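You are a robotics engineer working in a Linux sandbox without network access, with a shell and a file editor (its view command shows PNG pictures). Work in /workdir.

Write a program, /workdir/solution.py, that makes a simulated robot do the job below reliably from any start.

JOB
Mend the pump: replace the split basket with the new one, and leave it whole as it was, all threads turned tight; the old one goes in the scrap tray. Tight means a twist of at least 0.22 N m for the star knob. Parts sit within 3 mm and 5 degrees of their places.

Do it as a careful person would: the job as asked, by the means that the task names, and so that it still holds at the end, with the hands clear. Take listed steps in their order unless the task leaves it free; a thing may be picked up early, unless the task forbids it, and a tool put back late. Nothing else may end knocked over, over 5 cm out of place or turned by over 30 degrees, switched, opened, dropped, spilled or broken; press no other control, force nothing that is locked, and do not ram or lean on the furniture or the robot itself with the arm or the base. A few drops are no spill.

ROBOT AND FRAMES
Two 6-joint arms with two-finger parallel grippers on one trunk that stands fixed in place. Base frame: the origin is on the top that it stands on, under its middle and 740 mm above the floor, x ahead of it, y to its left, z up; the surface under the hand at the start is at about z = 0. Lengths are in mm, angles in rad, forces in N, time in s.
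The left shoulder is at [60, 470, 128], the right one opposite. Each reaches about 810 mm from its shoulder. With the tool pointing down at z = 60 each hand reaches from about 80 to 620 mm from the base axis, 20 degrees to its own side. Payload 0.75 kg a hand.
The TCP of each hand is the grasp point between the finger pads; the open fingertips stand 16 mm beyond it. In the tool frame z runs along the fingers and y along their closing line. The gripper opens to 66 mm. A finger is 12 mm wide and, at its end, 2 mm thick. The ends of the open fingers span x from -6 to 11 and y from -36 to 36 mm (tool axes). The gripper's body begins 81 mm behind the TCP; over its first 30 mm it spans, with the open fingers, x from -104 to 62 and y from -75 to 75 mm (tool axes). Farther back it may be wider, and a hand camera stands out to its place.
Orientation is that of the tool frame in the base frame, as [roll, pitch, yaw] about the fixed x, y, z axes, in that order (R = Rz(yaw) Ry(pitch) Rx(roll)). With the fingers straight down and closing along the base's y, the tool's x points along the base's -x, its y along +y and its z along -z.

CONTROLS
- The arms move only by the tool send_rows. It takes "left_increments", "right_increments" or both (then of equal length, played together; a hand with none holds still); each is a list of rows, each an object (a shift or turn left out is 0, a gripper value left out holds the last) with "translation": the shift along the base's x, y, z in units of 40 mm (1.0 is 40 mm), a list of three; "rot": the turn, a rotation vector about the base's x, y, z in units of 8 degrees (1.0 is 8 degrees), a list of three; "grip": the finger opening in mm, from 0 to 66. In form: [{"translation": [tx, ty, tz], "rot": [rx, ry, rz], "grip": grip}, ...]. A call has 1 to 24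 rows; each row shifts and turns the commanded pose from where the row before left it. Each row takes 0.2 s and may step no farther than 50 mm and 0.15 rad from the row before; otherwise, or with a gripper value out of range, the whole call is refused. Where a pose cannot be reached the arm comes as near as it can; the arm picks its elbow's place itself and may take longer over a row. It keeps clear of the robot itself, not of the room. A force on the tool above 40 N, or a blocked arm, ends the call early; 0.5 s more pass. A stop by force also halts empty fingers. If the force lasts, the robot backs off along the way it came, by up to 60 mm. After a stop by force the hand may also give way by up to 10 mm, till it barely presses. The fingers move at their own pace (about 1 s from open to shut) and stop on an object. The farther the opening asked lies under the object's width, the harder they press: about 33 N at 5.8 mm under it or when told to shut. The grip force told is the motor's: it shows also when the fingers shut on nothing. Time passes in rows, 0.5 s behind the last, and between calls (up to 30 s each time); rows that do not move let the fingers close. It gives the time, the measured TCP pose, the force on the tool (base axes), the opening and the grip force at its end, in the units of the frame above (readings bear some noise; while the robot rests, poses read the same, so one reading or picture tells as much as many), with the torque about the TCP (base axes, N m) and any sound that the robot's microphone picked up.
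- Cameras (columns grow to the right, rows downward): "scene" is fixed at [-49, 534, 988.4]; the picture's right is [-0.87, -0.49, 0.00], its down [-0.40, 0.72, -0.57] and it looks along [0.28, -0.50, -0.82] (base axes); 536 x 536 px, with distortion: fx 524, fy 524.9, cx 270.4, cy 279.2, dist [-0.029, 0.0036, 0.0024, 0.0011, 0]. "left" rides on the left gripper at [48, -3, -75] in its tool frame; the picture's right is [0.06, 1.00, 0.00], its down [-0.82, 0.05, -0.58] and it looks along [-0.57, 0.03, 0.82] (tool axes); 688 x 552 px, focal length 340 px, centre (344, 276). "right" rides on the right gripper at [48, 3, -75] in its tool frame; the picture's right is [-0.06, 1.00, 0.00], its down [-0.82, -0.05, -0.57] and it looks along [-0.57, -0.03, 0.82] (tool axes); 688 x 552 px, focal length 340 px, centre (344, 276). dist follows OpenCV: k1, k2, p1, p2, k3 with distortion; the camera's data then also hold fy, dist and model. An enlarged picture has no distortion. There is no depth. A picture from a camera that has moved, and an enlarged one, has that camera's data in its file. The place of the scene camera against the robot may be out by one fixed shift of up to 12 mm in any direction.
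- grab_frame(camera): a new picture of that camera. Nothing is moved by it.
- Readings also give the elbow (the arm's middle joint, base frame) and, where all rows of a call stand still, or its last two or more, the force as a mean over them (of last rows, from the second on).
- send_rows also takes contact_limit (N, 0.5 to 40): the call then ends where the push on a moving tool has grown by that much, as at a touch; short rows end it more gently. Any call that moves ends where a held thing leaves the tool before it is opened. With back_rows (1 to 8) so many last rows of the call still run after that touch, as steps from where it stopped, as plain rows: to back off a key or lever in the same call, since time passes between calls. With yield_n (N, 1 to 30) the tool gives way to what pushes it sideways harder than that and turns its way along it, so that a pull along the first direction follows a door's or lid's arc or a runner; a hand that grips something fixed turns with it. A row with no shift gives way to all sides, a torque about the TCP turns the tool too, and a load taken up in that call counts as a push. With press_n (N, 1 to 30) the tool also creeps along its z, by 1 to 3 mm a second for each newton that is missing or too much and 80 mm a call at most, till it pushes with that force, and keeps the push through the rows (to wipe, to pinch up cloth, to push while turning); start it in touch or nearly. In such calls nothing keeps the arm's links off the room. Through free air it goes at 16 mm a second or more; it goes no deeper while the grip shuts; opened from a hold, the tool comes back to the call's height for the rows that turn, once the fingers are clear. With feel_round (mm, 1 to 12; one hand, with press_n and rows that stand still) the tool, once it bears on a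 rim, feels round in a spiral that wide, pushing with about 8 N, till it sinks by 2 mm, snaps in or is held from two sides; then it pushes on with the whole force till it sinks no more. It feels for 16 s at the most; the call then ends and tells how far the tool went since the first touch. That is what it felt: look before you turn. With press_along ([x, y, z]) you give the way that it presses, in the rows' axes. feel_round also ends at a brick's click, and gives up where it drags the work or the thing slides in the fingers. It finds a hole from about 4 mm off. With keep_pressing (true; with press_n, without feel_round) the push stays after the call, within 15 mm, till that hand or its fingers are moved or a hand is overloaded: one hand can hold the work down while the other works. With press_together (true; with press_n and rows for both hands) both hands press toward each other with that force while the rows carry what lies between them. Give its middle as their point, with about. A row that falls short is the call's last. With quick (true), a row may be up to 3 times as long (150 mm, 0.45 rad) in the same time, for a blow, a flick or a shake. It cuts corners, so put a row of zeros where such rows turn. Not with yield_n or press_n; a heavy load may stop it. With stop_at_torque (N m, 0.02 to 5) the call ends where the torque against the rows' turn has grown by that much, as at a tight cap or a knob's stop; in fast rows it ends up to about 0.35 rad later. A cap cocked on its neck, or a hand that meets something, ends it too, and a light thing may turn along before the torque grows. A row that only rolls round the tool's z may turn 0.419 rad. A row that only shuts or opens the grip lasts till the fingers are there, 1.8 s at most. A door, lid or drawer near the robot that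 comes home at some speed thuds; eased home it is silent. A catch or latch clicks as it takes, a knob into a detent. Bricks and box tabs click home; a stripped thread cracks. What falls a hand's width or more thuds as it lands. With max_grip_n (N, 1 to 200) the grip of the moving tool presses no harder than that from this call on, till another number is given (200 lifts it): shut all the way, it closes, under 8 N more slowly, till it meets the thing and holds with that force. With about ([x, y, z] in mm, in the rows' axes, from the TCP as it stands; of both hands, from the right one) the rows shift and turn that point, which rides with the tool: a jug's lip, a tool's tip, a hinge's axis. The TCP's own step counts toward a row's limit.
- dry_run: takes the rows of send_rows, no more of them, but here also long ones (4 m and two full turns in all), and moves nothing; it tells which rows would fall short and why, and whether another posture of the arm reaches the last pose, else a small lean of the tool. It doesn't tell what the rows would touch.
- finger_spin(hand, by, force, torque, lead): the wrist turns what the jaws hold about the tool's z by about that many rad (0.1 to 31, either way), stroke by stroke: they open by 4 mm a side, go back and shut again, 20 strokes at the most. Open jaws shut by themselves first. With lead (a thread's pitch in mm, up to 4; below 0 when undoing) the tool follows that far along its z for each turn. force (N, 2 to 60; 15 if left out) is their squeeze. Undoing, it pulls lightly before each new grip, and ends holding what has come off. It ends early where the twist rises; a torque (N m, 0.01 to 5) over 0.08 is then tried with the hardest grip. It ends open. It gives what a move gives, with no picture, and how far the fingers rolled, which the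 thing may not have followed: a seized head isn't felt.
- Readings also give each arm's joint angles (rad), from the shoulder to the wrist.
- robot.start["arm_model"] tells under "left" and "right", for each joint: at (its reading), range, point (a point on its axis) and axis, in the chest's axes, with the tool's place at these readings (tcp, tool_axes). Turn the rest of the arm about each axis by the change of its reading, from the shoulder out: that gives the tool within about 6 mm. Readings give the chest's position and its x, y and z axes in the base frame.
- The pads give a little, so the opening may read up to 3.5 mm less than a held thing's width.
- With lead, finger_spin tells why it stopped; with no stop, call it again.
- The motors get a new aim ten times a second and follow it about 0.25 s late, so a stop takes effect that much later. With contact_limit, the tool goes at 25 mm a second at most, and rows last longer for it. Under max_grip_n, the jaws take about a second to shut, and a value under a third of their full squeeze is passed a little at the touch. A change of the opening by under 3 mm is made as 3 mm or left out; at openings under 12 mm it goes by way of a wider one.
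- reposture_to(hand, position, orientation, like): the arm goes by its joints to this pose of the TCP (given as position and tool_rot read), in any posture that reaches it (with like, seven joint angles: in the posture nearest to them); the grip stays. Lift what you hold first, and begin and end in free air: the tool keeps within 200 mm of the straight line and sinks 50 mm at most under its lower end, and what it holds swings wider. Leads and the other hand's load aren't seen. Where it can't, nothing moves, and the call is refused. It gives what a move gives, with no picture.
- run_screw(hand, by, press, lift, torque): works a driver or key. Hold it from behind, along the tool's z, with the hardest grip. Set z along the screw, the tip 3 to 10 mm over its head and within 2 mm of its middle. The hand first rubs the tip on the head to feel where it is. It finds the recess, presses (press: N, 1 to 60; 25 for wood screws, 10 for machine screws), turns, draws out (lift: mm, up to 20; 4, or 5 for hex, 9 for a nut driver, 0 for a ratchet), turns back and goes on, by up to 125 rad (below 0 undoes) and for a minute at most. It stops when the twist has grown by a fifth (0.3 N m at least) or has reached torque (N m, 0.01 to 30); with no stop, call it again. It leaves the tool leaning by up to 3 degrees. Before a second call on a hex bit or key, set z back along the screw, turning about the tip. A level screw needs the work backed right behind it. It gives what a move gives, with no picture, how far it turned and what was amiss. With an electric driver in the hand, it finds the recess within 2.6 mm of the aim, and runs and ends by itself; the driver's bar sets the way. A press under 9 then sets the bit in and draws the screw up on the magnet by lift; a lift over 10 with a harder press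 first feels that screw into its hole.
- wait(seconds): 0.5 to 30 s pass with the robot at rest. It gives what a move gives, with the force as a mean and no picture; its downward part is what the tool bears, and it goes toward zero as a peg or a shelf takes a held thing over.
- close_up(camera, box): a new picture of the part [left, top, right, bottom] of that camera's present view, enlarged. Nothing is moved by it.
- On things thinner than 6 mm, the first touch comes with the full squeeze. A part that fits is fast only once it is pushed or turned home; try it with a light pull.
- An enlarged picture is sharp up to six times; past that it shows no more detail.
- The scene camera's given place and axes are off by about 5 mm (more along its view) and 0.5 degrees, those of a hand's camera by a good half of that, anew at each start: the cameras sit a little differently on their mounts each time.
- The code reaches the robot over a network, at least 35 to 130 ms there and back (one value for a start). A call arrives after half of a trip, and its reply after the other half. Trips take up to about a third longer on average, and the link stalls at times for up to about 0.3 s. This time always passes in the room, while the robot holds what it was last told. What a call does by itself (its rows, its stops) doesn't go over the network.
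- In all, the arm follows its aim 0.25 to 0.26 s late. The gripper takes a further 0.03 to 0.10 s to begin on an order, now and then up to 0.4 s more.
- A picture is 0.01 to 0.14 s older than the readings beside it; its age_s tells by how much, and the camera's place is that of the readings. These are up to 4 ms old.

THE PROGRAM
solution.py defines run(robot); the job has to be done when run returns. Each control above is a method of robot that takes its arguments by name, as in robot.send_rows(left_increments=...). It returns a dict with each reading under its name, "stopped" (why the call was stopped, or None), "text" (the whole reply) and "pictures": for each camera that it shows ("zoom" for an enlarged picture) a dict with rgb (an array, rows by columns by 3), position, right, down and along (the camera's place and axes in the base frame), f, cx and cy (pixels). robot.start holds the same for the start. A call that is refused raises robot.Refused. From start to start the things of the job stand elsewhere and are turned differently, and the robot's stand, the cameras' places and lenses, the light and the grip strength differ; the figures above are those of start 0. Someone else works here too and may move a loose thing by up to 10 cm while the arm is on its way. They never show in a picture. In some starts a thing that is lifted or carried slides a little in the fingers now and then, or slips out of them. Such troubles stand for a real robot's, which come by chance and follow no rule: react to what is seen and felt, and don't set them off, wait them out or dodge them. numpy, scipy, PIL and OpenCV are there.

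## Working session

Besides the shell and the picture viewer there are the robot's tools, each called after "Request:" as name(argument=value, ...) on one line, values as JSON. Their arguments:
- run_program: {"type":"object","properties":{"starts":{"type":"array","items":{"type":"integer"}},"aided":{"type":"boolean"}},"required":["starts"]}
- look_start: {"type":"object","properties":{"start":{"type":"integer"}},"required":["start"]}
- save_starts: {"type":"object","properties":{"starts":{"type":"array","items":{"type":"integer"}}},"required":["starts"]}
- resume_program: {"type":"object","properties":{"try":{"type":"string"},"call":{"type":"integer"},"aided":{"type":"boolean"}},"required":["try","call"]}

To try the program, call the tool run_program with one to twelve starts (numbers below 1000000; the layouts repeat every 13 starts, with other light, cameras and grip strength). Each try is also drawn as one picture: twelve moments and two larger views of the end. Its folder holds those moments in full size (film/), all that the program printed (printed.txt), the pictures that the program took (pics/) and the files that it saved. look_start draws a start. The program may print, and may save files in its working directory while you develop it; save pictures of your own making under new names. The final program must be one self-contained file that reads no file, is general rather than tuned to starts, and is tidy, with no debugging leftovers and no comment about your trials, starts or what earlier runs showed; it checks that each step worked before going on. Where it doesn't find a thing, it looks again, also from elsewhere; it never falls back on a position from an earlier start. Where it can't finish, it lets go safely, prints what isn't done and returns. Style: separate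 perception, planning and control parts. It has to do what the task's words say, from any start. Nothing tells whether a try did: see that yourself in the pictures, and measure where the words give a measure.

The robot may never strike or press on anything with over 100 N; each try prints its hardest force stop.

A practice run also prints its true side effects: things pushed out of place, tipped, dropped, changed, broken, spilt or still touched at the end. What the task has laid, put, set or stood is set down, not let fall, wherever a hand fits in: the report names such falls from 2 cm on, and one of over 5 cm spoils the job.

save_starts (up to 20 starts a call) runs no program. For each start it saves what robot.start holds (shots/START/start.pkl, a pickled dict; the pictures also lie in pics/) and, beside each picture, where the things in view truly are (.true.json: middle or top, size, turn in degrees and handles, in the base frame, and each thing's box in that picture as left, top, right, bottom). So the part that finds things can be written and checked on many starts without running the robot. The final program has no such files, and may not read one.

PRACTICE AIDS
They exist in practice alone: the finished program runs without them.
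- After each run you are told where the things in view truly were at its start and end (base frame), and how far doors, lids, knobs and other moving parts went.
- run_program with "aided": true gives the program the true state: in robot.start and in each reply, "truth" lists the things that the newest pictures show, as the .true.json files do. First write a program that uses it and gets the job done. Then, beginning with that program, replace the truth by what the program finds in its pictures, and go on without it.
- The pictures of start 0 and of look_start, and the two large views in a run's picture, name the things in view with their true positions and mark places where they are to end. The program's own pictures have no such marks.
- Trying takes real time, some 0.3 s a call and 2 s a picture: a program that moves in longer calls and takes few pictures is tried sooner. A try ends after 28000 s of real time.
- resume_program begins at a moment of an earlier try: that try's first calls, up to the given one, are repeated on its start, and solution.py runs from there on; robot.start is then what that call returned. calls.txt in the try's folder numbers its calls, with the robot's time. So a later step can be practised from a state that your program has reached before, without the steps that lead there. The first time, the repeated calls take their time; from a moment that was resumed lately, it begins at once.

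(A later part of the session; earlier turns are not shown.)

```bash
cd /workdir; cat src/d_view.py src/e_hand.py src/e_scan.py
```

```text
# =============================================================================
# Perception: fitting a shape to a picture
# =============================================================================


class View:
    """A picture, with the pose that its camera is believed to have."""

    FAR = 1e5

    def __init__(self, picture, frame=None):
        self.rgb = picture["rgb"]
        self.height, self.width = self.rgb.shape[:2]
        self.focal = np.array([picture["f"], picture.get("fy", picture["f"])])
        self.centre = np.array([picture["cx"], picture["cy"]]) - 0.5
        self.dist = picture.get("dist")
        if frame is None:
            axes = np.column_stack([picture[name] for name in ("right", "down", "along")])
            frame = pose(picture["position"], Rotation.from_matrix(axes).as_matrix())
        self.frame = frame
        self.cover = np.full((self.height, self.width), self.FAR, np.float32)   # the depth past which things are blocked from view
        smooth = cv2.GaussianBlur(self.rgb.astype(np.float32), (0, 0), 0.7)
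        red, green, blue = cv2.split(smooth + 12)
        self.layers = cv2.merge([np.sqrt((red + green + blue) / 3) / 4,
                                 (red - green) / (red + green) * 1.6,
                                 (green - blue) / (green + blue) * 1.6])

    @property
    def eye(self):
        return self.frame[:3, 3]

    def project(self, points):
        """Pixels and depths of points."""
        local = within(self.frame, points)
        depth = local[..., 2]
        plane = local[..., :2] / np.maximum(depth, 1.0)[..., None]
        if self.dist is not None:
            k1, k2, p1, p2, k3 = self.dist
            x, y = np.clip(plane[..., 0], -1.5, 1.5), np.clip(plane[..., 1], -1.5, 1.5)
            r2 = x * x + y * y
            gain = 1 + r2 * (k1 + r2 * (k2 + r2 * k3))
            plane = np.stack([x * gain + 2 * p1 * x * y + p2 * (r2 + 2 * x * x),
                              y * gain + p1 * (r2 + 2 * y * y) + 2 * p2 * x * y], -1)
        return plane * self.focal + self.centre, depth

    def shows(self, points, margin=4):
        """Which points fall in the picture, clear of its blocked parts."""
        pixel, depth = self.project(points)
        inside = ((depth > 15) & (pixel.min(-1) >= margin)
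                  & (pixel[..., 0] < self.width - margin) & (pixel[..., 1] < self.height - margin))
        pixel = np.where(inside[..., None], pixel, 0).astype(int)
        return inside & (depth < self.cover[pixel[..., 1], pixel[..., 0]])

    def block(self, points, margin=0.0):
        """Block what lies behind the convex outline of points, widened by margin mm."""
        pixels, depth = self.project(points)
        if depth.min() > 15:
            outline = cv2.convexHull(np.round(np.clip(pixels, -5000, 5000)).astype(np.int32))
            cover = cv2.fillConvexPoly(self.cover.copy(), outline, depth.min() - margin)
            cv2.polylines(cover, [outline], True, depth.min() - margin, 1 + min(250, round(2 * margin * self.focal[0] / depth.min())))
            self.cover = np.minimum(self.cover, cover)

    def changed_since(self, earlier):
        """This view, with all blocked that looks as it did in an earlier one from the same place."""
        unlike = np.linalg.norm(cv2.blur(self.layers - earlier.layers, (3, 3)), axis=-1) > 0.25
        unlike = cv2.morphologyEx(unlike.astype(np.uint8), cv2.MORPH_OPEN, np.ones((3, 3)))
        self.cover *= cv2.dilate(unlike, np.ones((19, 19)))
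        return self

    def sample(self, image, pixels):
        grid = np.ascontiguousarray(pixels, np.float32)
        return cv2.remap(image, grid, None, cv2.INTER_LINEAR, borderMode=cv2.BORDER_REPLICATE)


def in_sight(shape, edges, eye):
    """Which edge points the shape itself lets be seen; coloured ones count on its outline only."""
    seen = ~shape.hides(eye, edges[:, :3])
    coloured = np.isin(edges[:, 9], (RED, YELLOW))
    if coloured.any():
        beside = edges[coloured, :3] + 3 * edges[coloured, 6:9]
        seen[coloured] &= ~shape.hides(2 * beside - eye, beside)
    return seen


def hidden_by(others, eye, points):
    """Which points lie behind any of the (shape, frame) pairs."""
    hidden = np.zeros(len(points), bool)
    for shape, frame in others:
        hidden |= shape.hides(within(frame, eye), within(frame, points), -1.0)
    return hidden


def visible_edges(view, shape, frame, others=()):
    """The shape's edge points that the view should show; others are (shape, frame) in the way."""
    eye = within(frame, view.eye)
    edges = shape.edges_from(eye)
    points = transform(frame, edges[:, :3])
    keep = view.shows(points) & in_sight(shape, edges, eye) & ~hidden_by(others, view.eye, points)
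    edges = edges[keep]
    pixels, _ = view.project(points[keep])
    ahead, _ = view.project(transform(frame, edges[:, :3] + 0.5 * edges[:, 3:6]))
    scale = 0.5 * view.focal[0] / np.maximum(view.project(points[keep])[1], 1)
    return edges[np.linalg.norm(ahead - pixels, axis=1) > 0.2 * scale]


def edge_pixels(view, edges, frame):
    """Pixels of edge points, and the unit normals there that point off their faces."""
    pixels, _ = view.project(transform(frame, edges[:, :3]))
    tangent = view.project(transform(frame, edges[:, :3] + 0.5 * edges[:, 3:6]))[0] - pixels
    out = view.project(transform(frame, edges[:, :3] + 0.5 * edges[:, 6:9]))[0] - pixels
    normal = np.c_[tangent[:, 1], -tangent[:, 0]] / np.maximum(np.linalg.norm(tangent, axis=1), 1e-9)[:, None]
    return pixels, normal * np.where((normal * out).sum(1) < 0, -1, 1)[:, None]


def contrast(slope, cues):
    """How strongly the slopes of the three layers (last axis) speak for the cues."""
    light, red, yellow = slope[..., 0], slope[..., 1], slope[..., 2]
    by_cue = [np.sqrt(light ** 2 + red ** 2 + yellow ** 2), -light, -red, -yellow, light]
    return np.choose(np.asarray(cues, int), by_cue)


def find_edges(view, pixels, normals, cues, reach):
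    """Search along each normal; gives the offset of the likeliest edge and its weight."""
    count = int(reach) + 3
    steps = np.arange(-count, count + 1)
    grid = pixels[:, None] + steps[None, :, None] * normals[:, None]
    sideways = np.c_[-normals[:, 1], normals[:, 0]][:, None]
    profile = np.mean([view.sample(view.layers, grid + s * sideways) for s in (-2, -1, 0, 1, 2)], axis=0)
    slope = contrast((profile[:, 2:] - profile[:, :-2]) / 2, cues[:, None])
    left, middle, right = slope[:, :-2], slope[:, 1:-1], slope[:, 2:]
    offset = steps[2:-2] + np.clip(0.5 * (left - right) / np.minimum(left - 2 * middle + right, -1e-9), -0.5, 0.5)
    strength = np.where((middle > np.maximum(left, 0)) & (middle >= right), middle, 0)
    weight = np.clip((strength - 0.012) / 0.03, 0, 1)
    best = np.argmax(weight * np.sqrt(strength) * np.exp(-2 * (offset / reach) ** 2), axis=1)
    index = np.arange(len(pixels))
    return offset[index, best], weight[index, best]


@dataclass
class Fit:
    frame: np.ndarray        # the fitted pose
    information: np.ndarray  # what the picture alone tells about a nudge about the pivot
    support: float           # share of the expected edge points that were found in place
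    count: int               # number of expected edge points

    @property
    def merit(self):
        """High where the match is unlikely to be one by chance."""
        return self.support ** 3 * math.sqrt(self.count)

    def is_good(self, support=0.6, count=24):
        return self.support >= support and self.count >= count


def fit_shape(view, shape, frame, doubt, pivot=None, others=(), reach=12.0, start=None):
    """Move shape from frame until its edges match the picture's.

    doubt is the covariance of frame as a nudge about pivot; start is a better first guess.
    """
    pivot = frame[:3, 3] if pivot is None else pivot
    prior = np.linalg.inv(doubt)
    change = np.zeros(6)
    if start is not None:
        motion = start @ inverse(frame)
        change = np.r_[transform(motion, pivot) - pivot, rotation_vector(motion[:3, :3])]
    probes = np.diag([0.05, 0.05, 0.05, 3e-4, 3e-4, 3e-4])
    information, support, count = np.zeros((6, 6)), 0.0, 0
    for search in [r for r in (32, 24, 16, 12, 8, 6, 4) if r <= reach] + [3, 2.5, 2.5]:
        now = nudge(change, pivot) @ frame
        edges = visible_edges(view, shape, now, others)
        if len(edges) < 8:
            return Fit(frame, np.zeros((6, 6)), 0.0, len(edges))
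        pixels, normals = edge_pixels(view, edges, now)
        offset, weight = find_edges(view, pixels, normals, edges[:, 9], search)
        jacobian = np.column_stack([
            ((view.project(transform(nudge(change + probe, pivot) @ frame, edges[:, :3]))[0] - pixels)
             * normals).sum(1) / probe.sum() for probe in probes])
        step = np.zeros(6)
        for tolerance in (search, search / 2, search / 3, search / 3):
            trust = weight / (1 + ((offset - jacobian @ step) / tolerance) ** 2) ** 2 / (0.7 + search / 3) ** 2
            information = jacobian.T @ (trust[:, None] * jacobian)
            step = np.linalg.solve(information + prior, jacobian.T @ (trust * offset) - prior @ change)
        change += step
        support = float(np.mean((weight > 0.2) & (np.abs(offset - jacobian @ step) < 1.2)))
        count = len(edges)
    return Fit(nudge(change, pivot) @ frame, information, support, count)


def best_shifts(view, shape, frame, radius, others=(), keep=3):
    """Poses near frame at which the outline, slid up to radius pixels over the picture, matches best, with scores."""
    edges = visible_edges(view, shape, frame, others)
    if len(edges) < 8:
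        return []
    edges = edges[::1 + len(edges) // 250]
    pixels, normals = edge_pixels(view, edges, frame)
    layers = cv2.GaussianBlur(view.layers, (0, 0), 2.5)
    steps = np.arange(-(radius // 3), radius // 3 + 1) * 3.0
    shifts = np.stack(np.meshgrid(steps, steps), -1).reshape(-1, 2)
    grid = pixels[:, None] + shifts[None]
    slope = view.sample(layers, grid + 3 * normals[:, None]) - view.sample(layers, grid - 3 * normals[:, None])
    depth = view.project(transform(frame, edges[:, :3]).mean(0))[1]
    free = view.sample(view.cover, grid) > depth
    score = (np.clip(contrast(slope, edges[:, 9:]), -0.1, 0.3) * free).mean(0).reshape(len(steps), -1).astype(np.float32)
    peaks = np.flatnonzero(score >= cv2.dilate(score, np.ones((5, 5))))
    return [(score.flat[i], shifted(frame, view.frame[:3, :2] @ shifts[i] * depth / view.focal[0]))
            for i in peaks[np.argsort(-score.flat[peaks])[:keep]]]


def best_of(fits):
    """The fit that explains most, where one that shows little of the shape counts for less."""
    most = max(fit.count for fit in fits)
    return max(fits, key=lambda fit: fit.support * min(fit.count, 0.8 * most))


def search_shape(view, shape, frame, doubt, pivot=None, others=(), radius=45):
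    """Like fit_shape, for a frame that may be out by up to radius pixels and turned in the picture."""
    middle = transform(frame, shape.edges[:, :3].mean(0))
    ray = (middle - view.eye) / length(middle - view.eye)
    turns = min(2, int(math.sqrt(ray @ doubt[3:, 3:] @ ray) / (2 * DEG))) if radius > 24 else 0
    guesses = [guess for turn in range(-turns, turns + 1) for guess in
               best_shifts(view, shape, nudge(np.r_[0, 0, 0, ray * turn * 4.5 * DEG], middle) @ frame, radius, others)]
    starts = [None] + [start for _, start in sorted(guesses, key=lambda guess: -guess[0])[:3 + turns]]
    return best_of([fit_shape(view, shape, frame, doubt, pivot, others, 12, start) for start in starts])

def finger_shape(opening):
    """The outline of the two fingers as the hand camera sees it, in the tool frame."""
    shape = Shape()
    for s in (-1, 1):
        near, far, root, back, heel = finger_corners(opening, s)[:5]
        shape += line(near, far, (0, -s, 0), DARK, 1.0) + line(far, root, (0, -s, 0), DARK, 2.0)
        shape += line(back, heel, (1, 0, 1), DARK, 1.5)
    return shape


def finger_corners(opening, side):
    corners = np.array([[8.05, 0.05, 16.1], [-1.4, -0.15, 15.5], [-19.7, 5.0, -35.0],
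                        [8.05, 2.05, 16.1], [15.6, 17.0, -20.0], [20.5, 26.7, -43.3],
                        [-29.0, 7.5, -60.0], [19.5, 12.0, -32.0], [19.5, 70.0, -32.0], [-29.0, 70.0, -60.0]])
    return (corners + (0, opening / 2, 0)) * (1, side, 1)


def mask_fingers(view, tool, opening):
    """Block the parts of a hand camera's view that its own fingers cover."""
    for side in (-1, 1):
        pixels = view.project(transform(tool, finger_corners(opening, side)))[0]
        for corners in ([3, 0, 1, 6, 9, 5], [7, 8, 9, 6]):
            cv2.fillPoly(view.cover, [np.round(pixels[corners]).astype(np.int32)], 0)
    view.cover = cv2.erode(view.cover, np.ones((9, 9)))


def camera_mount(pictures, given):
    """How a camera truly sits on its hand, from pictures of the wide open fingers before different grounds."""
    view = View(dict(pictures[0], rgb=np.max([picture["rgb"] for picture in pictures], axis=0)), given)
    shape = finger_shape(OPEN)
    guesses = [guess for depth in range(-14, 15, 2) for guess in best_shifts(view, shape, pose(depth * given[:3, 2]), 54, keep=1)]
    fit = fit_shape(view, shape, np.eye(4), spread(3, 3, 3, 0.3, 0.3, 0.3), reach=6, start=max(guesses, key=lambda guess: guess[0])[1])
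    return inverse(fit.frame) @ given if fit.is_good(0.7) else None


# =============================================================================
# Perception: searching a wide area, and the free parts of the table
# =============================================================================


SHOULDERS = ((60, 470), (60, -470))


def level_grid(centre, half, step, z):
    """Points on a level square; rows run along y, columns along x."""
    marks = np.arange(-round(half / step), round(half / step) + 1) * step
    x, y = np.meshgrid(centre[0] + marks, centre[1] + marks)
    return np.stack([x, y, np.full_like(x, z)], -1)


def level_slopes(view, grid, step):
    """The slopes of the picture's layers along x and y over a grid; 0 where it is not in view."""
    pixels, depth = view.project(grid)
    seen = view.shows(grid)
    stride = step * view.focal[0] / np.median(depth[seen]) if seen.any() else 1.0
    layers = view.sample(cv2.GaussianBlur(view.layers, (0, 0), max(0.3, 0.4 * stride)), pixels)
    layers = cv2.GaussianBlur(layers, (0, 0), 0.8)
    return [np.gradient(layers, axis=axis) * seen[..., None] for axis in (1, 0)]


def flattened(shape, yaw, eye):
    """The edge points that eye sees of a turned shape, slid along its rays onto a few levels, with their normals there and cues."""
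    edges = shape.edges_from(eye @ turn_z(yaw))
    edges = edges[in_sight(shape, edges, eye @ turn_z(yaw))]
    edges = Shape(edges[::1 + len(edges) // 130]).placed(upright(0, 0, 0, yaw)).edges
    rays = (edges[:, :3] - eye) / (edges[:, 2:3] - eye[2])
    points = edges[:, :3] - rays * wrap(edges[:, 2:3], 6)
    normals, outs = np.cross(edges[:, 3:6] - rays * edges[:, 5:6], UP), edges[:, 6:9] - rays * edges[:, 8:9]
    return points, normals * np.sign((normals * outs).sum(1))[:, None], edges[:, 9]


def scan(view, shape, period, centre, half, keep=5):
    """The likeliest upright frames of shape, on the level of centre and up to half mm from it."""
    radius = np.linalg.norm(shape.edges[:, :2], axis=1).max()
    step = max(radius / 60, 1.2 * length(centre - view.eye) / view.focal[0], 1.2)
    border, size = round((radius + 8) / step), 2 * round(half / step) + 1
    slopes, answers = {}, {}

    def answer(z, cue, sector):
        if z not in slopes:
            slopes[z] = level_slopes(view, level_grid(centre, (size // 2 + border) * step, step, centre[2] + z), step)
        if (z, cue, sector) not in answers:
            (along_x, along_y), c, s = slopes[z], math.cos(sector * TURN / 16), math.sin(sector * TURN / 16)
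            across, along = contrast(c * along_x + s * along_y, cue), contrast(c * along_y - s * along_x, cue)
            answers[z, cue, sector] = np.clip(across - 0.7 * np.abs(along), -0.03, 0.03 if cue == ANY else 0.08)
        return answers[z, cue, sector]

    yaws = np.linspace(0, period, max(1, math.ceil(period * radius / step / 3)), endpoint=False)
    scores = np.zeros((len(yaws), size, size), np.float32)
    for score, yaw in zip(scores, yaws):
        points, normals, cues = flattened(shape, yaw, view.eye - centre)
        for point, normal, cue in zip(points, normals, cues):
            column, row = np.clip(border + np.round(point[:2] / step).astype(int), 0, 2 * border)
            sector = round(bearing(normal) / TURN * 16) % 16
            score += answer(round(point[2]), int(cue), sector)[row:row + size, column:column + size] / len(points)
    frames, places = [], level_grid(centre, half, step, centre[2])
    for _ in range(keep):
        turn, row, column = np.unravel_index(np.argmax(scores), scores.shape)
        frames.append(upright(*places[row, column], yaws[turn]))
        alike = np.abs(wrap(yaws - yaws[turn], period or TURN)) * radius < 50
        scores[alike, max(0, row - 5):row + 6, max(0, column - 5):column + 6] = -1
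    return frames


def by_merit(fits):
    return sorted(fits, key=lambda fit: -fit.merit)


def candidates(view, shape, period, centre, half, taken=(), others=()):
    """Fits of an upright shape in an area, away from the taken frames, best first."""
    frames = [frame for frame in scan(view, shape, period, centre, half)
              if all(length((frame - other)[:2, 3]) > 35 for other in taken)]
    return by_merit(search_shape(view, shape, frame, spread(6, 6, 6, 1, 1, 3), None, others, 9) for frame in frames)


def free_doubt(view, kind, frame):
    """How far a fallen part may lie from frame, most of all along the line of sight and about its own axis; and the pivot."""
    middle = transform(frame, kind.middle)
    ray, axis = np.r_[10 * (middle - view.eye) / length(middle - view.eye), 0, 0, 0], np.r_[0, 0, 0, 12 * DEG * frame[:3, 2]]
    return spread(5, 5, 5, 5, 5, 5) + np.outer(ray, ray) + np.outer(axis, axis), middle


def lightness(view, points):
    return view.sample(view.layers, view.project(points)[0])[..., 0]


def handle_turn(view, frame):
    """The turn about its axis that lays the handle of a standing basket, which is light throughout, on the one in the picture."""
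    spine = [(x, y, 126 if abs(x) < 20 else 100) for x in range(-36, 37, 3) for y in (-2, 0, 2)]
    turns = [upright(0, 0, 0, turn * DEG) for turn in range(-90, 90, 2)]
    points = np.array([transform(frame @ turn, spine) for turn in turns])
    light = np.where(view.shows(points), lightness(view, points), np.median(lightness(view, points)))
    return turns[np.argmax(np.percentile(light, 20, axis=1) + light.mean(1))]


def shows_bore(view, frame):
    """Whether what looks like the top of a knob has the dark bore of its underside in it."""
    light = lightness(view, transform(frame, level_grid((0, 0), 7, 1, 27)))
    return light.min() < 0.7 * np.median(light)


def has_colour(view, kind, frame, others):
    """Whether the picture has a part's colour where it would lie at frame: red for a knob, else a light grey."""
    points = 0.3 * transform(frame, kind.middle) + 0.7 * transform(frame, kind.whole.skin(8))
    points = points[view.shows(points) & ~hidden_by(others, view.eye, points)]
    if len(points) < 5:
        return False
    light, red, yellow = np.median(view.sample(view.layers, view.project(points)[0][None])[0], axis=0)
    return light > 1.4 and yellow < 0.55 and (red > 0.3) == (kind is STAR_KNOB)


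def fit_freely(view, kind, frame, others, radius):
    """Fit a part that need not stand upright and may be rolled any way about its axis."""
    rolls = {STAR_KNOB: (0, -20, 20), STRAINER_BASKET: (0, -30, 30, -60, 60, 90)}.get(kind, (0,))
    fit = best_of([search_shape(view, kind.whole, frame @ upright(0, 0, 0, roll * DEG), *free_doubt(view, kind, frame), others, radius)
                   for roll in rolls])
    if lean_of(fit.frame) < 30 * DEG and kind is STRAINER_BASKET:
        return fit_shape(view, kind.whole, fit.frame @ handle_turn(view, fit.frame), *free_doubt(view, kind, frame), others, 4)
    if lean_of(fit.frame) < 30 * DEG and kind is STAR_KNOB and shows_bore(view, fit.frame):
        fit.support = 0.0
    return fit


def fallen_candidates(view, kind, areas, others):
    """Fits of a part that has come to rest in any way in one of the areas (middle and half side), best first."""
    frames = []
    for lean in kind.leans + kind.props:
        rest = kind.resting(lean)
        shape, period = kind.whole.placed(rest), TURN if lean % 180 else kind.period
        frames += [frame @ rest for centre, half in areas for frame in scan(view, shape, period, centre, half, 3)]
    fits = [fit_shape(view, kind.whole, frame, *free_doubt(view, kind, frame), others) for frame in frames]
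    return by_merit(fit for fit in fits if has_colour(view, kind, fit.frame, others))


def followed(view, shape, period, frame, taken, others):
    """Where a thing has been moved to; frame itself, unless the view clearly shows it gone and nearby."""
    fit = search_shape(view, shape, frame, spread(6, 6, 3, 0.3, 0.3, 2), None, others, 9)
    if fit.is_good(0.0, 28) and not fit.is_good(0.5):
        for fit in candidates(view, shape, period, frame[:3, 3], 130, taken, others)[:1]:
            if fit.is_good(0.65):
                return levelled(fit.frame, frame[2, 3])
    return frame


class Table:
    """A map of the table top that has been seen to be bare, and of the wide areas in which anything may stand."""

    CENTRE, HALF, STEP = (200.0, 0.0), 640, 4.0
    TALLEST = 275.0     # of the things that may stand there

    def __init__(self):
        self.grid = level_grid(self.CENTRE, self.HALF, self.STEP, 0.0)
        self.bare = np.zeros(self.grid.shape[:2], bool)
        self.votes, self.depth = np.zeros(self.bare.shape), np.zeros(self.bare.shape)
        self.from_unknown = np.full(self.bare.shape, -1e3)

    def depths(self, area):
        return cv2.distanceTransform(area.astype(np.uint8), cv2.DIST_L2, 5) * self.STEP

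    def observe(self, view, weight, known, things):
        """Add the even surface under, round and between the known things on the table, unless things hide it."""
        seen = view.shows(self.grid) & (np.linalg.norm(self.grid - view.eye, axis=-1) < 1.9 * view.eye[2])
        seen[seen] = ~things.hides(view.eye, self.grid[seen], -8.0)
        rgb = cv2.medianBlur(view.sample(view.rgb, view.project(self.grid)[0]), 5)
        red, green, blue = cv2.split(np.log(cv2.GaussianBlur(rgb.astype(np.float32), (0, 0), 1.0) + 15))
        colour = np.stack([(red + green + blue) / 3, 4 * (red - green), 4 * (green - blue)], -1)
        even = seen & (np.linalg.norm(np.gradient(colour, axis=(0, 1)), axis=(0, -1)) < 0.055)
        feet = np.vstack([known.skin()[:, :2], SHOULDERS])
        sure = self.bare | ((self.grid[..., :2] > feet.min(0)) & (self.grid[..., :2] < feet.max(0))).all(-1)
        beside = known.gap(self.grid + UP)
        near, bare = sure | (beside < 60), beside < 0
        for sample in self.patches(even, sure, 500):
            unlike = np.linalg.norm(colour - np.median(colour[sample & sure], axis=0), axis=-1)
            bare |= np.any([bare] + self.patches(even & (unlike < 0.45), near & (unlike < 0.25), 30), axis=0)
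        self.votes += np.where(bare, 1.0, np.where(even, -0.25, -0.7) * seen) * weight
        self.bare = cv2.morphologyEx((self.votes > 0).astype(np.uint8), cv2.MORPH_CLOSE, np.ones((5, 5))) > 0
        self.bare[[0, -1]] = self.bare[:, [0, -1]] = False
        self.depth = self.depths(self.bare)
        free = things.gap(self.grid + UP * 10) > 10
        unknown = free & (self.depths(self.depths(self.bare | ~free) <= 45) > 45)     # narrow bare strips may be part of a thing
        unknown &= self.depths(self.depths(unknown) < 60) < 85                        # small patches are shade or grain
        self.from_unknown = self.depths(~unknown) - self.depths(unknown)

    @staticmethod
    def patches(area, seeds, least):
        """The connected parts of an area that hold at least so many of the seeds."""
        labels = cv2.connectedComponents(cv2.morphologyEx(area.astype(np.uint8), cv2.MORPH_OPEN, np.ones((5, 5))), connectivity=4)[1]
        return [labels == label for label in np.flatnonzero(np.bincount(labels[seeds]) >= least) if label > 0]

    def rule_out(self, point):
        """Take a place that has turned out to be of no use off the map."""
        self.bare &= np.linalg.norm((self.grid - point)[..., :2], axis=-1) > 45
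        self.depth = self.depths(self.bare)

    def cells(self, points):
        index = np.clip(np.round((points[..., :2] - self.grid[0, 0, :2]) / self.STEP).astype(int), 0, len(self.depth) - 1)
        return index[..., 1], index[..., 0]

    def room(self, points):
        """How far points lie inside the bare parts."""
        return np.minimum(self.depth[self.cells(points)], self.from_unknown[self.cells(points)])

    def clearance(self, points):
        """How far points lie beside or over whatever may stand in the unknown areas."""
        return np.maximum(self.from_unknown[self.cells(points)], points[..., 2] - self.TALLEST)
```

```bash
cd /workdir; cat src/f_error.py src/f_world.py src/g_kin.py
```

```text
# =============================================================================
# Perception: where a hand truly is
# =============================================================================


class HandError:
    """Learns how far the true tool pose lies from the one the motors read.

    A Gaussian process over the joint angles: joint offsets, sag under the arm's own
    weight and under a load, a shift of the whole frame, and a small local remainder.
    """

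    def __init__(self, chain):
        self.chain = chain
        self.postures, self.bases = [], np.zeros((0, 30))
        self.errors, self.weights, self.gram = np.zeros(0), np.zeros(0), np.zeros((0, 0))

    def basis(self, q, load):
        tool, jacobian, weight = self.chain.tool(q), self.chain.jacobian(q), self.chain.burden(q)
        frame = np.eye(6)
        frame[:3, 3:] = np.cross(np.eye(3), tool[:3, 3] - self.chain.shoulder).T
        own = np.kron(np.eye(2), tool[:3, :3])
        return np.hstack([jacobian * 1.6 * DEG,
                          jacobian * weight * [0, 1 / 700, 1 / 400, 1 / 100, 1 / 100, 0] * 0.6 * DEG,
                          jacobian * -jacobian[2] * load / 2000 * 0.5 * DEG,
                          frame * [5, 5, 2, 0.2 * DEG, 0.2 * DEG, 0.5 * DEG],
                          own * [0.7, 0.7, 0.7, 0.3 * DEG, 0.3 * DEG, 0.3 * DEG]])

    def local(self, q, postures):
        distance = (((q - np.reshape(postures, (-1, 6))) / [0.3, 0.3, 0.4, 0.5, 0.4, 1.0]) ** 2).sum(1)
        return np.kron(np.exp(-0.5 * distance), spread(0.8, 0.8, 0.8, 0.2, 0.2, 0.2))

    def covariances(self, q, load):
        """Of the error at q with itself and with the errors that have been seen."""
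        basis = self.basis(q, load)
        return basis @ basis.T + self.local(q, q), basis @ self.bases.T + self.local(q, self.postures)

    def at(self, q, load):
        """The error at q, as a nudge about the TCP."""
        return self.covariances(q, load)[1] @ self.weights

    def doubt(self, q, load):
        own, shared = self.covariances(q, load)
        return own - shared @ np.linalg.solve(self.gram, shared.T)

    def learn(self, q, load, error, noise):
        own, shared = self.covariances(q, load)
        self.gram = np.block([[self.gram, shared.T], [shared, own + noise]])
        self.postures.append(q)
        self.bases = np.vstack([self.bases, self.basis(q, load)])
        self.errors = np.r_[self.errors, error]
        self.weights = np.linalg.solve(self.gram, self.errors)


# =============================================================================
# Perception: what is where
# =============================================================================

ROBOT = (cylinder(55, 0, 80) + joined(cylinder(32, z, z + 80, (-0.3 * (z - 20), 0)) for z in range(80, 720, 80))
         + joined(cylinder(102, 0, 20, (x, y)) + cylinder(68, 0, 170, (x, y)) + box((-140, y - 45, 0), (0, y + 45, 75))
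                  for x, y in SHOULDERS))
NO_GO = ROBOT + box((-900, 690, -100), (900, 990, 990)) + box((-900, -990, -100), (900, -690, 990))   # with what lies past its sides


class World:
    """The pump, the loose parts and the table, in the base frame."""

    def __init__(self):
        self.pump = None
        self.table = Table()
        self.knobs = [Part("star knob", STAR_KNOB, upright(0, y, KNOB_Z)) for y in (STUD_Y, -STUD_Y)]
        self.bar = Part("clamp bar", CLAMP_BAR, upright(0, 0, BAR_Z, TURN / 4))
        self.lid = Part("strainer lid", STRAINER_LID, upright(0, 0, LID_Z))
        self.old = Part("split basket", STRAINER_BASKET, upright(0, 0, BASKET_Z))
        self.new = Part("new basket", STRAINER_BASKET, self.old.seat)
        self.tray = Part("scrap tray", SCRAP_TRAY)
        self.parts = self.knobs + [self.bar, self.lid, self.old, self.new, self.tray]
        for part in self.knobs + [self.bar, self.lid, self.old]:
            part.mount = part.seat

    def frame_of(self, part):
        return part.frame if part.mount is None else self.pump @ part.mount

    def twins(self, part):
        """The frames of the other parts that look like a part."""
        frames = [self.frame_of(other) for other in self.parts if other.kind is part.kind and other is not part]
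        return [frame for frame in frames if frame is not None]

    def landing_areas(self, part, centre, half):
        """Where a part may have fallen, up to half mm from centre: onto the table, onto the pot, part way into it or onto its seat."""
        pot, seat = self.pump[:3, 3], part.seat[2, 3]
        levels = {RIM_Z + 6, min(RIM_Z + 6, seat + 58), seat} if length((centre - pot)[:2]) < half + 110 else ()
        return [(centre * (1, 1, 0), half)] + [(pot + UP * z, 110) for z in levels]

    def could_rest(self, part, frame):
        """Whether a part could lie still at frame: in the pot, against another thing, or on the table alone."""
        points = transform(frame, part.kind.whole.skin(8))
        gap = (self.things(part) + ROBOT).gap(points).min()
        if gap < 12:
            return gap > -16 or length((transform(frame, part.kind.middle) - self.pump[:3, 3])[:2]) < 54
        askew = min(abs(lean_of(frame) / DEG - lean) for lean in part.kind.leans)
        return abs(points[:, 2].min()) < 16 and askew < (15 if part.kind is STAR_KNOB else 7)

    def note_landing(self, part, frame):
        """Take in that a part is at frame, on its seat or not; a knob on its stud can only be level."""
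        mount = inverse(self.pump) @ frame
        part.frame, part.mount = frame, None
        part.cramped = self.things(part).gap(transform(frame, part.kind.shape.skin())).min() < 12
        if length((mount - part.seat)[:2, 3]) < 12 and mount[2, 3] > part.seat[2, 3] - 12 and lean_of(mount) < 18 * DEG:
            level = upright(*part.seat[:2, 3], mount[2, 3], yaw_of(mount))
            part.frame, part.mount = None, level if part.kind is STAR_KNOB else mount

    def pump_shape(self, but=None):
        """The pump with the parts that show on it, in its own frame."""
        shut = self.lid.mount is not None
        shown = [part for part in self.parts if part.mount is not None and part is not but
                 and not (shut and part.kind is STRAINER_BASKET)]
        return joined([PUMP] + [OPEN_POT] * (not shut) + [part.kind.shape.placed(part.mount) for part in shown])

    def loose(self, but=()):
        """The things that stand on the table."""
        return joined(part.kind.shape.placed(part.frame) for part in self.parts if part.frame is not None and part not in but)

    def things(self, *but):
        """Everything that stands about, but for the given parts."""
        pump = [] if self.pump is None else [self.pump_shape(but[0] if but else None).placed(self.pump)]
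        return joined(pump + [self.loose(but)])

    def taken(self, part):
        """What leaves no room for a part on the table: the other things and the places kept for them; the baskets take turns."""
        others = [other for other in self.parts if other is not part and {other.kind, part.kind} != {STRAINER_BASKET}]
        return joined([self.things(part), ROBOT] + [other.kind.shape.placed(other.berth) for other in others if other.berth is not None])

# =============================================================================
# Planning: what an arm can reach
# =============================================================================

DOWN = np.diag([-1.0, 1.0, -1.0])
OPEN = 66.0
ARM_RADIUS = 40.0


def pointing(heading, tilt):
    """Tool axes with the fingers leaning from straight down toward heading, closing across it."""
    return turn_z(heading) @ turn_y(-tilt) @ DOWN


class Chain:
    """One arm's links.  Angles: waist, shoulder, elbow bend, forearm roll, wrist bend, wrist roll."""

    def __init__(self, start, side):
        model = start["arm_model"][side]
        points = np.array(model["point"]) + start["chest position"]
        tcp = np.array(model["tcp"]) + start["chest position"]
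        self.shoulder = points[1]
        self.upper, self.fore, self.hand = (length(points[3] - points[1]), length(points[5] - points[3]),
                                            length(tcp - points[5]))
        used = [0, 1, 3, 4, 5, 6]
        zero = self.angles(pose(tcp, Rotation.from_matrix(np.array(model["tool_axes"]).T).as_matrix()))
        zero = (zero - np.array(model["at"])[used]) * [0, 1, 1, 0, 1, 0]
        self.low, self.high = np.array(model["range"])[used].T + zero

    def wrist_offset(self, tool):
        return tool[:3, 3] - self.hand * tool[:3, 2] - self.shoulder

    def angles(self, tool):
        offset = self.wrist_offset(tool)
        span = min(length(offset), self.upper + self.fore - 1.2)
        bend = math.acos(max(-1.0, (span ** 2 - self.upper ** 2 - self.fore ** 2) / (2 * self.upper * self.fore)))
        shoulder = (math.atan2(math.hypot(offset[0], offset[1]), offset[2])
                    - math.atan2(self.fore * math.sin(bend), self.upper + self.fore * math.cos(bend)))
        rest = (turn_z(bearing(offset)) @ turn_y(shoulder + bend)).T @ tool[:3, :3]
        return np.array([bearing(offset), shoulder, bend, math.atan2(rest[1, 2], rest[0, 2]),
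                         math.acos(np.clip(rest[2, 2], -1, 1)), math.atan2(rest[2, 1], -rest[2, 0])])

    def links(self, q):
        """Joint axes, points on them, and the tool's pose."""
        waist = turn_z(q[0])
        fore = waist @ turn_y(q[1] + q[2])
        rolled = fore @ turn_z(q[3])
        axes = rolled @ turn_y(q[4]) @ turn_z(q[5])
        elbow = self.shoulder + self.upper * (waist @ turn_y(q[1]))[:, 2]
        wrist = elbow + self.fore * fore[:, 2]
        return (np.array([UP, waist[:, 1], waist[:, 1], fore[:, 2], rolled[:, 1], axes[:, 2]]),
                np.array([self.shoulder, self.shoulder, elbow, wrist, wrist, wrist]),
                pose(wrist + self.hand * axes[:, 2], axes))

    def tool(self, q):
        return self.links(q)[2]

    def forearm(self, q):
        """Points on the forearm's middle line."""
        return np.linspace(*self.links(q)[1][2:4], 7)

    def jacobian(self, q):
        axes, points, tool = self.links(q)
        return np.vstack([np.cross(axes, tool[:3, 3] - points).T, axes.T])

    def allowed(self, q):
        """The nearest angles that are safely inside the joints' ranges."""
        return np.clip(q, np.maximum(self.low + 0.015, [-4, -4, 0.12, -4, -4, -4]), self.high - 0.015)

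    def burden(self, q):
        """A measure of the torque that the arm's own weight puts on each joint."""
        axes, points, tool = self.links(q)
        masses = (points[1:4] + [points[2], points[3], tool[:3, 3]]) / 2
        levers = [(masses[first:] - point).sum(0) for first, point in zip((3, 0, 1, 2, 2, 3), points)]
        return (np.cross(levers, -UP) * axes).sum(1)

    def elbow_room(self, q):
        """How much farther the elbow may swing out beside or behind the shoulder, where a wall may stand."""
        x, y = self.upper * math.sin(q[1]) * turn_z(q[0])[:2, 0]
        return min(110 - y * np.sign(self.shoulder[1]), 160 + x)

    def ease(self, tool):
        """How well a pose is within reach: 1 is comfortable, below 0 is out of reach."""
        q = self.angles(tool)
        span = length(self.wrist_offset(tool))
        return min(1.0, (self.upper + self.fore - 4 - span) / 30, (span - 220) / 60, (q[4] - 0.35) / 0.3,
                   (min((q - self.low).min(), (self.high - q).min()) - 0.08) / 0.15, (self.elbow_room(q) - 10) / 40)
```

```bash
cd /workdir; cat src/h_plan.py
```

```text
# =============================================================================
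# Planning: holds, places and routes.  A hold is a part's pose in the tool's frame.
# =============================================================================

APPROACH = 35.0     # the straight way into a grasp, along the fingers
MARGIN = 25.0       # what the hand keeps clear of things by, where it can
LEAST_GAP = 10.0
LEAST_EASE = 0.3
LEAST_SWING = 45 * DEG
CAMERA = np.array([48.0, 0.0, -75.0])   # about where it sits, in the tool's frame
ANYWHERE, SEAT, TRAY_PLACE = "table", "seat", "tray"


@lru_cache
def hand_points(opening):
    """Points on the fingers, the gripper's body and the wrist, in the tool's frame."""
    shape = box((-30, -75, -125), (30, 75, -81)) + box((-104, -35, -135), (70, 35, -81)) + cylinder(42, -230, -125)
    shape += box((35, -25, -81), (70, 25, -62))
    for low_x, high_x, thick, low_z, high_z in ((-6, 11, 4, 4, 16), (-15, 16, 17, -20, 4), (-29, 21, 36, -81, -20)):
        shape += box((low_x, opening / 2, low_z), (high_x, opening / 2 + thick, high_z))
        shape += box((low_x, -opening / 2 - thick, low_z), (high_x, -opening / 2, high_z))
    return shape.skin(26)


def opening_for(part):
    return part.width + 17


def pad_of(kind):
    """The point of the tool that takes a part's handle; a knob's is on the wrist's axis."""
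    return np.array([0.0 if kind is STAR_KNOB else 2.5, 0.0, kind.depth])


def grasp_of(kind, frame, axes):
    """The tool pose, with these axes, that takes a part at frame by its handle."""
    return pose(transform(frame, UP * kind.handle) - axes @ pad_of(kind), axes)


def hold_for(kind, heading, tilt):
    return inverse(grasp_of(kind, np.eye(4), pointing(heading, tilt)))


def usual_holds(part, outward, on_pump):
    """Holds on a standing part; outward is the heading, in its frame, away from the arm."""
    on_stud = on_pump and part.kind is STAR_KNOB
    turns = (0,) if on_stud else (0, -30, 30, -60, 60, -90, 90)
    headings = (0.0, math.pi) if part.flat else [outward + turn * DEG for turn in turns]
    return [hold_for(part.kind, heading, tilt * DEG) for heading in headings for tilt in range(0, 41, 2 if on_stud else 4)]


def rescue_holds(part):
    """Holds from all round on a fallen part, in which the hand stays clear of the part and, by the fingertips if need be, over what it lies on."""
    frame, shape, hand = part.frame, part.kind.whole, hand_points(opening_for(part))
    floor = transform(frame, shape.skin(8))[:, 2].min()
    steps = int(np.clip(lean_of(frame) / DEG + 24, 40, 176) / 8)
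    headings = (0.0, math.pi) if part.flat else bearing(-frame[2, :3]) + np.arange(12) * TURN / 12
    offsets = (0, -32, 32, -64, 64) if part.kind is CLAMP_BAR else (0,)
    for heading, step, offset in product(headings, range(-steps, steps + 1), offsets):
        deepest = hold_for(part.kind, heading, step * 8 * DEG) @ pose((offset, 0, 0))
        holds = [shifted(deepest, UP * back) for back in range(0, 15 - part.kind.depth, 3)]
        yield from [hold for hold in holds if transform(frame @ inverse(hold), hand)[:, 2].min() > floor + 1.5
                    and shape.gap(within(hold, hand)).min() > 0][:1]


def tilt_of(hold):
    """How far the fingers lean from the held part's axis."""
    return math.acos(np.clip(-hold[2, 2], -1, 1))


def stance(kind, hold):
    """How a held part meets the table at the origin: upright, or leaning as far as it takes to keep the hand up."""
    body, behind = hand_points(kind.width), upright(0, 0, 0, -bearing(-hold[2, :3]))
    for lean in range(0, 121, 4):
        frame = inverse(behind) @ kind.resting(-lean) @ behind if lean else np.eye(4)
        if transform(frame @ inverse(hold), body[body[:, 2] < -30])[:, 2].min() > LEAST_GAP + 2:
            break
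    return frame


def backed(tool, distance=APPROACH):
    return shifted(tool, -distance * tool[:3, 2])


def level_axes(tool):
    """Upright axes with y under the fingers' closing line."""
    return turn_z(bearing(tool[:3, 1]) - TURN / 4)


def hangs_straight(axes):
    return -axes[2, 2] > math.cos(3 * DEG)


def lift_for(part, on_pump):
    """How far a part goes straight up from its place before it is free."""
    if not on_pump:
        return 60.0 if part.kind is STRAINER_BASKET else 40.0
    return (RIM_Z + 28 if part.kind is STRAINER_BASKET else STUD_TOP + 13) - part.seat[2, 3]


@dataclass
class Carry:
    """A way to take a part: with which arm, how held, to which goal, and to which spot if it is to change hands there."""
    cost: float
    side: str
    hold: np.ndarray
    goal: str
    relay: np.ndarray = None


class Planner:
    def __init__(self, world, chains):
        self.world, self.chains = world, chains

    # --- single poses ---

    def rest_pose(self, side, swing=0.0, radius=240.0):
        """Up and out of the way, swung by so much toward the middle."""
        shoulder = self.chains[side].shoulder
        heading = -math.copysign(swing, shoulder[1])
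        return pose(shoulder * (1, 1, 0) + turn_z(heading) @ (radius, 0, 345), pointing(heading, 5 * DEG))

    def gaps(self, side, q, cloud, obstacles):
        """How far the forearm at these joint angles, and a cloud of points, stay off the obstacles and off the unknown areas."""
        forearm = self.chains[side].forearm(q)
        return np.array([min(gap(cloud).min(), gap(forearm).min() - ARM_RADIUS) for gap in (obstacles.gap, self.world.table.clearance)])

    def look_poses(self, side, point, distance):
        """Poses from which the hand's camera sees point clear of the fingers, from about that far if it can, best first."""
        chain, things = self.chains[side], self.world.things()
        heading, obstacles, hidden = bearing(point - chain.shoulder), things + NO_GO, []
        for turn, farther in product((0, 90, -90, 150, -150), (0, 50, 100, 160, -50)):
            ray = np.array([-math.sin(15 * DEG), 0, math.cos(15 * DEG)])
            for tilt in range(0, 61, 5):
                axes = pointing(heading + turn * DEG, tilt * DEG)
                tool = pose(point - axes @ (CAMERA + (distance + farther) * ray), axes)
                if chain.ease(tool) > 0.6 and self.gaps(side, chain.angles(tool), transform(tool, hand_points(OPEN)), obstacles).min() > MARGIN:
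                    if things.hides(transform(tool, CAMERA), point[None] - 45 * axes @ ray).any():
                        hidden.append(tool)
                    else:
                        yield tool
                    break
        yield from hidden

    def raised(self, side, tool, rise):
        """The tool pose so much higher, leaning outward as far as its reach demands, or None."""
        chain = self.chains[side]
        axis = np.cross(tool[:3, 3] - chain.shoulder, UP)
        for lean in range(0, 31, 5):
            higher = nudge(np.r_[UP * rise, axis / length(axis) * lean * DEG], tool[:3, 3]) @ tool
            if chain.ease(higher) > LEAST_EASE:
                return higher
        return None

    def swing(self, side, frame, axes):
        """How far the tool can turn either way, from these axes, about a knob on its stud."""
        if hangs_straight(axes):
            return 2.6
        top = levelled(frame, KNOB_Z + THREAD)
        for turn in range(80, 0, -5):
            if all(self.chains[side].ease(grasp_of(STAR_KNOB, top, turn_z(s * turn * DEG) @ axes)) > 0.55 for s in (-1, 1)):
                return turn * DEG
        return 0.0

    # --- holds and places ---

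    def strain(self, side, part, frame, hold, on_pump, obstacles):
        """How awkward it is to have a part so held at frame; None where it can't be done, with less to spare once it is held."""
        chain, tool, held = self.chains[side], frame @ inverse(hold), self.world.frame_of(part) is None
        ease = min(chain.ease(t) for t in (tool, shifted(tool, UP * lift_for(part, on_pump)), backed(tool)))
        if ease < (0 if held else LEAST_EASE):
            return None
        if on_pump and part.kind is STAR_KNOB and not held and self.swing(side, frame, tool[:3, :3]) < LEAST_SWING:
            return None
        hand = hand_points(opening_for(part))
        points, tips, q = transform(tool, hand), hand[:, 2] >= -30, chain.angles(tool)
        gap, leeway = self.gaps(side, q, points[~tips], obstacles)
        gap = min(gap, obstacles.gap(points[tips]).min() + LEAST_GAP * part.fallen, points[~tips, 2].min(),
                  PUMP.gap(within(self.world.pump, points[~tips])).min())
        if gap < (4 if held else LEAST_GAP):
            return None
        return 14 * (1 - ease) + 3 * abs(q[5]) + 6 * abs(q[3]) + max(0.0, MARGIN - gap) + max(0.0, MARGIN - leeway)

    def obstacles_for(self, part, on_pump):
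        """What the whole hand has to keep clear of at a part; on the pump, the fingertips may come near that."""
        return NO_GO + (self.world.loose([part]) if on_pump else self.world.things(part))

    def holds(self, side, part, frame, on_pump):
        """The holds in which an arm can take a part at frame, as (cost, hold), best first."""
        obstacles, outward = self.obstacles_for(part, on_pump), bearing(frame[:3, 3] - self.chains[side].shoulder)
        found = []
        for hold in rescue_holds(part) if part.fallen else usual_holds(part, outward - yaw_of(frame), on_pump):
            strain = self.strain(side, part, frame, hold, on_pump, obstacles)
            if strain is not None:
                tilt = max(tilt_of(hold), tilt_of(frame @ inverse(hold))) / DEG
                offset = length(transform(hold, UP * part.kind.handle) - pad_of(part.kind))
                found.append((strain + tilt * (2 if part.kind is STAR_KNOB else 0.7) + 0.4 * offset, hold))
        return sorted(found, key=lambda option: option[0])

    def facing(self, side, position, hold, turns):
        """Frames at position in which the hand points outward, but for the turns (degrees)."""
        outward = bearing(position - self.chains[side].shoulder) - bearing(-hold[0, :3])
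        return [upright(*position, outward + turn * DEG) for turn in turns]

    def spots(self, side, part):
        """Bare places on the table for a part, as (cost, position), best first."""
        world, radius = self.world, np.abs(part.kind.shape.edges[:, :2]).max()
        reach = 0.5 * radius if part.kind is CLAMP_BAR else radius
        places = world.table.grid[::5, ::5].reshape(-1, 3)
        room = np.minimum(world.table.room(places), world.taken(part).gap(places + UP * 10) - 15) - reach
        out = np.linalg.norm((places - self.chains[side].shoulder)[:, :2], axis=1)
        excess = [(70 - room) / 2.5, (120 - places[:, 0]) / 8, (np.abs(places[:, 1]) - 430) / 12,
                  (130 - ROBOT.gap(places + UP * 150)) / 4, (130 - world.table.clearance(places)) / 4]
        cost = np.abs(out - 360) / 12 + np.linalg.norm(places - world.pump[:3, 3], axis=1) / 60 + np.maximum(excess, 0).sum(0)
        order = [i for i in np.argsort(cost) if room[i] > 14 and 190 < out[i] < 640]
        return [(cost[i], places[i]) for i in order]

    def with_room(self, part, frames):
        """Those of the frames at which a part stands on bare table, clear of everything else."""
        skin = part.kind.shape.skin() * (1, 1, 0)
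        points = np.array([transform(frame, skin) for frame in frames])
        free = (self.world.table.room(points).min(1) > 12) & (self.world.taken(part).gap(points + UP * 10).min(1) > 28)
        return [frame for frame, is_free in zip(frames, free) if is_free]

    def places(self, side, part, hold, goal):
        """Where a held part can go, as (cost, frame), best first."""
        world, kind = self.world, part.kind
        obstacles = self.obstacles_for(part, goal == SEAT)
        if goal == SEAT:
            seat = world.pump @ part.seat
            if kind is STAR_KNOB:
                groups = [[(0.0, frame) for frame in self.facing(side, seat[:3, 3], hold, (0,))]]
            else:
                turns = (0, 180) if kind.flat else range(0, 360, 30)
                groups = [[(0.0 if turn == 0 else 4.0 if kind.flat else 25.0, seat @ upright(0, 0, 0, turn * DEG)) for turn in turns]]
        elif goal == TRAY_PLACE:
            groups = [[(abs(x) + abs(y), frame) for x in (0, -12, 12) for y in (0, -12, 12) for frame in
                       self.facing(side, transform(world.tray.frame, (x, y, TRAY_FLOOR)), hold, range(-90, 91, 30))]]
        else:
            if world.old.mount is not None:
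                obstacles += BASKET.placed(world.tray.frame)
            spots = ([] if part.berth is None else [(0.0, part.berth[:3, 3])]) + self.spots(side, part)[:150]
            standing = stance(kind, hold)
            groups = ([(cost, frame @ standing) for frame in self.with_room(part, self.facing(side, spot, hold, range(-90, 91, 30)))]
                      for cost, spot in spots)
        found = []
        for group in groups:
            strains = [(cost, frame, self.strain(side, part, frame, hold, goal == SEAT, obstacles)) for cost, frame in group]
            found += [(cost + strain, frame) for cost, frame, strain in strains if strain is not None]
            if len(found) > 25:
                break
        return sorted(found, key=lambda option: option[0])

    def direct(self, part, frame, on_pump, goal, sides):
        """The best way to bring a part from frame to goal in one hold, or None."""
        best = None
        for side in sides:
            for cost, hold in self.holds(side, part, frame, on_pump)[:2 if goal == ANYWHERE and not part.fallen else None]:
                if best is not None and cost >= best.cost:
                    break
                places = self.places(side, part, hold, goal)
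                if places:
                    total = cost + places[0][0] * (0.5 if goal == ANYWHERE else 1.0)
                    if best is None or total < best.cost:
                        best = Carry(total, side, hold, goal)
        return best

    def carry(self, part, goal):
        """The best way to bring a part to goal, or None; it is first stood on the table if it has fallen or has to change hands."""
        frame, on_pump, goal = self.world.frame_of(part), part.mount is not None, ANYWHERE if part.fallen else goal
        best = self.direct(part, frame, on_pump, goal, self.chains)
        if goal == ANYWHERE or (best is not None and best.cost < 55):
            return best
        for second in self.chains:
            onward = self.direct(part, self.world.pump @ part.seat if goal == SEAT else self.world.tray.frame, goal == SEAT, goal, [second])
            if onward is None:
                continue
            for first in self.chains:
                for relay in islice(self.relays(part, frame, on_pump, first, second, goal), 6):
                    if best is None or relay.cost < best.cost:
                        best = relay
                    if relay.cost < 70:
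                        break
        return best

    def relays(self, part, frame, on_pump, first, second, goal):
        """Ways for one arm to bring a part to a spot from which the second can take it to goal."""
        holds, obstacles = self.holds(first, part, frame, on_pump)[:8], self.obstacles_for(part, False)
        shoulders = [self.chains[side].shoulder for side in (first, second)]
        spots = sorted(self.spots(first, part), key=lambda s: s[0] / 4 + max(length(s[1] - p) for p in shoulders) / 10)
        for _, spot in spots[:40 if holds else 0]:
            for place in self.with_room(part, [upright(*spot, turn * DEG) for turn in range(0, 360, 30)]):
                strains = [(cost, hold, self.strain(first, part, place, hold, False, obstacles)) for cost, hold in holds]
                ways = [(cost + strain, hold) for cost, hold, strain in strains if strain is not None]
                onward = self.direct(part, place, False, goal, [second]) if ways else None
                if onward is not None:
                    cost, hold = min(ways, key=lambda way: way[0])
                    yield Carry(30 + max(cost, onward.cost), first, hold, ANYWHERE, place)
                    break

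    def keep_berths(self):
        """Keep places on the table for the baskets that change hands and for the parts that come off; tells whether all got one."""
        world = self.world
        for part in world.parts:
            part.berth = None
        for part, goal in [(world.old, TRAY_PLACE), (world.new, SEAT)] + [(part, ANYWHERE) for part in [world.lid, world.bar] + world.knobs]:
            way = self.carry(part, goal)
            if way is None:
                return False
            part.berth = self.places(way.side, part, way.hold, goal)[0][1] if goal == ANYWHERE else way.relay
        return True

    # --- routes ---

    def route(self, side, start, goal, points, obstacles):
        """Tool poses between which the arm can go by its joints from start to goal, or None.

        points are those of the hand and its load, in the tool's frame.
        """
        chain = self.chains[side]

        def gaps(q):
            """From the known things and from the unknown areas; and where the tool is."""
            tool = chain.tool(q)
            cloud = transform(tool, points)
            room = self.gaps(side, q, cloud, obstacles)
            return np.minimum(room, (min(cloud[:, 2].min() + 8, chain.elbow_room(q)), np.inf)), tool[:3, 3]

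        nodes = [start, goal]
        for end in (start, goal):
            nodes += [self.raised(side, end, rise) for rise in (40, 90, 150, 220, 300) if end[2, 3] + rise < 520]
            for rise in (0, 70):
                nodes += [self.raised(side, shifted(end, turn_z(turn * DEG) @ (100, 0, 0)), rise) for turn in range(0, 360, 45)]
        nodes = [node for node in nodes if node is not None]
        postures = np.array([chain.angles(node) for node in nodes])
        ends = [gaps(q) for q in postures[:2]]

        def toll(q):
            """What it costs to pass through a posture that comes near things."""
            room, place = gaps(q)
            near_ends = [at_end - (1.5, 6) + 0.3 * length(place - end) for at_end, end in ends]
            due = np.min([(MARGIN, MARGIN)] + near_ends, axis=0)
            return np.inf if room[0] < min(due[0], LEAST_GAP) else np.maximum(due - room, 0) @ (300, 150)

        lengths = np.linalg.norm((postures[:, None] - postures) * [400, 450, 350, 100, 150, 30], axis=-1) + 60
        costs, checked = lengths + [toll(q) for q in postures], set()
        while True:
            before = dijkstra(costs, indices=0, return_predecessors=True)[1]
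            if before[1] < 0:
                return None
            order = [1]
            while order[0] != 0:
                order.insert(0, before[order[0]])
            legs = [leg for leg in zip(order, order[1:]) if leg not in checked]
            if not legs:
                return [nodes[i] for i in order[1:]]
            a, b = legs[0]
            costs[a, b] += max(map(toll, np.linspace(postures[a], postures[b], 3 + int(lengths[a, b] / 22))[1:-1]))
            checked.add((a, b))
```

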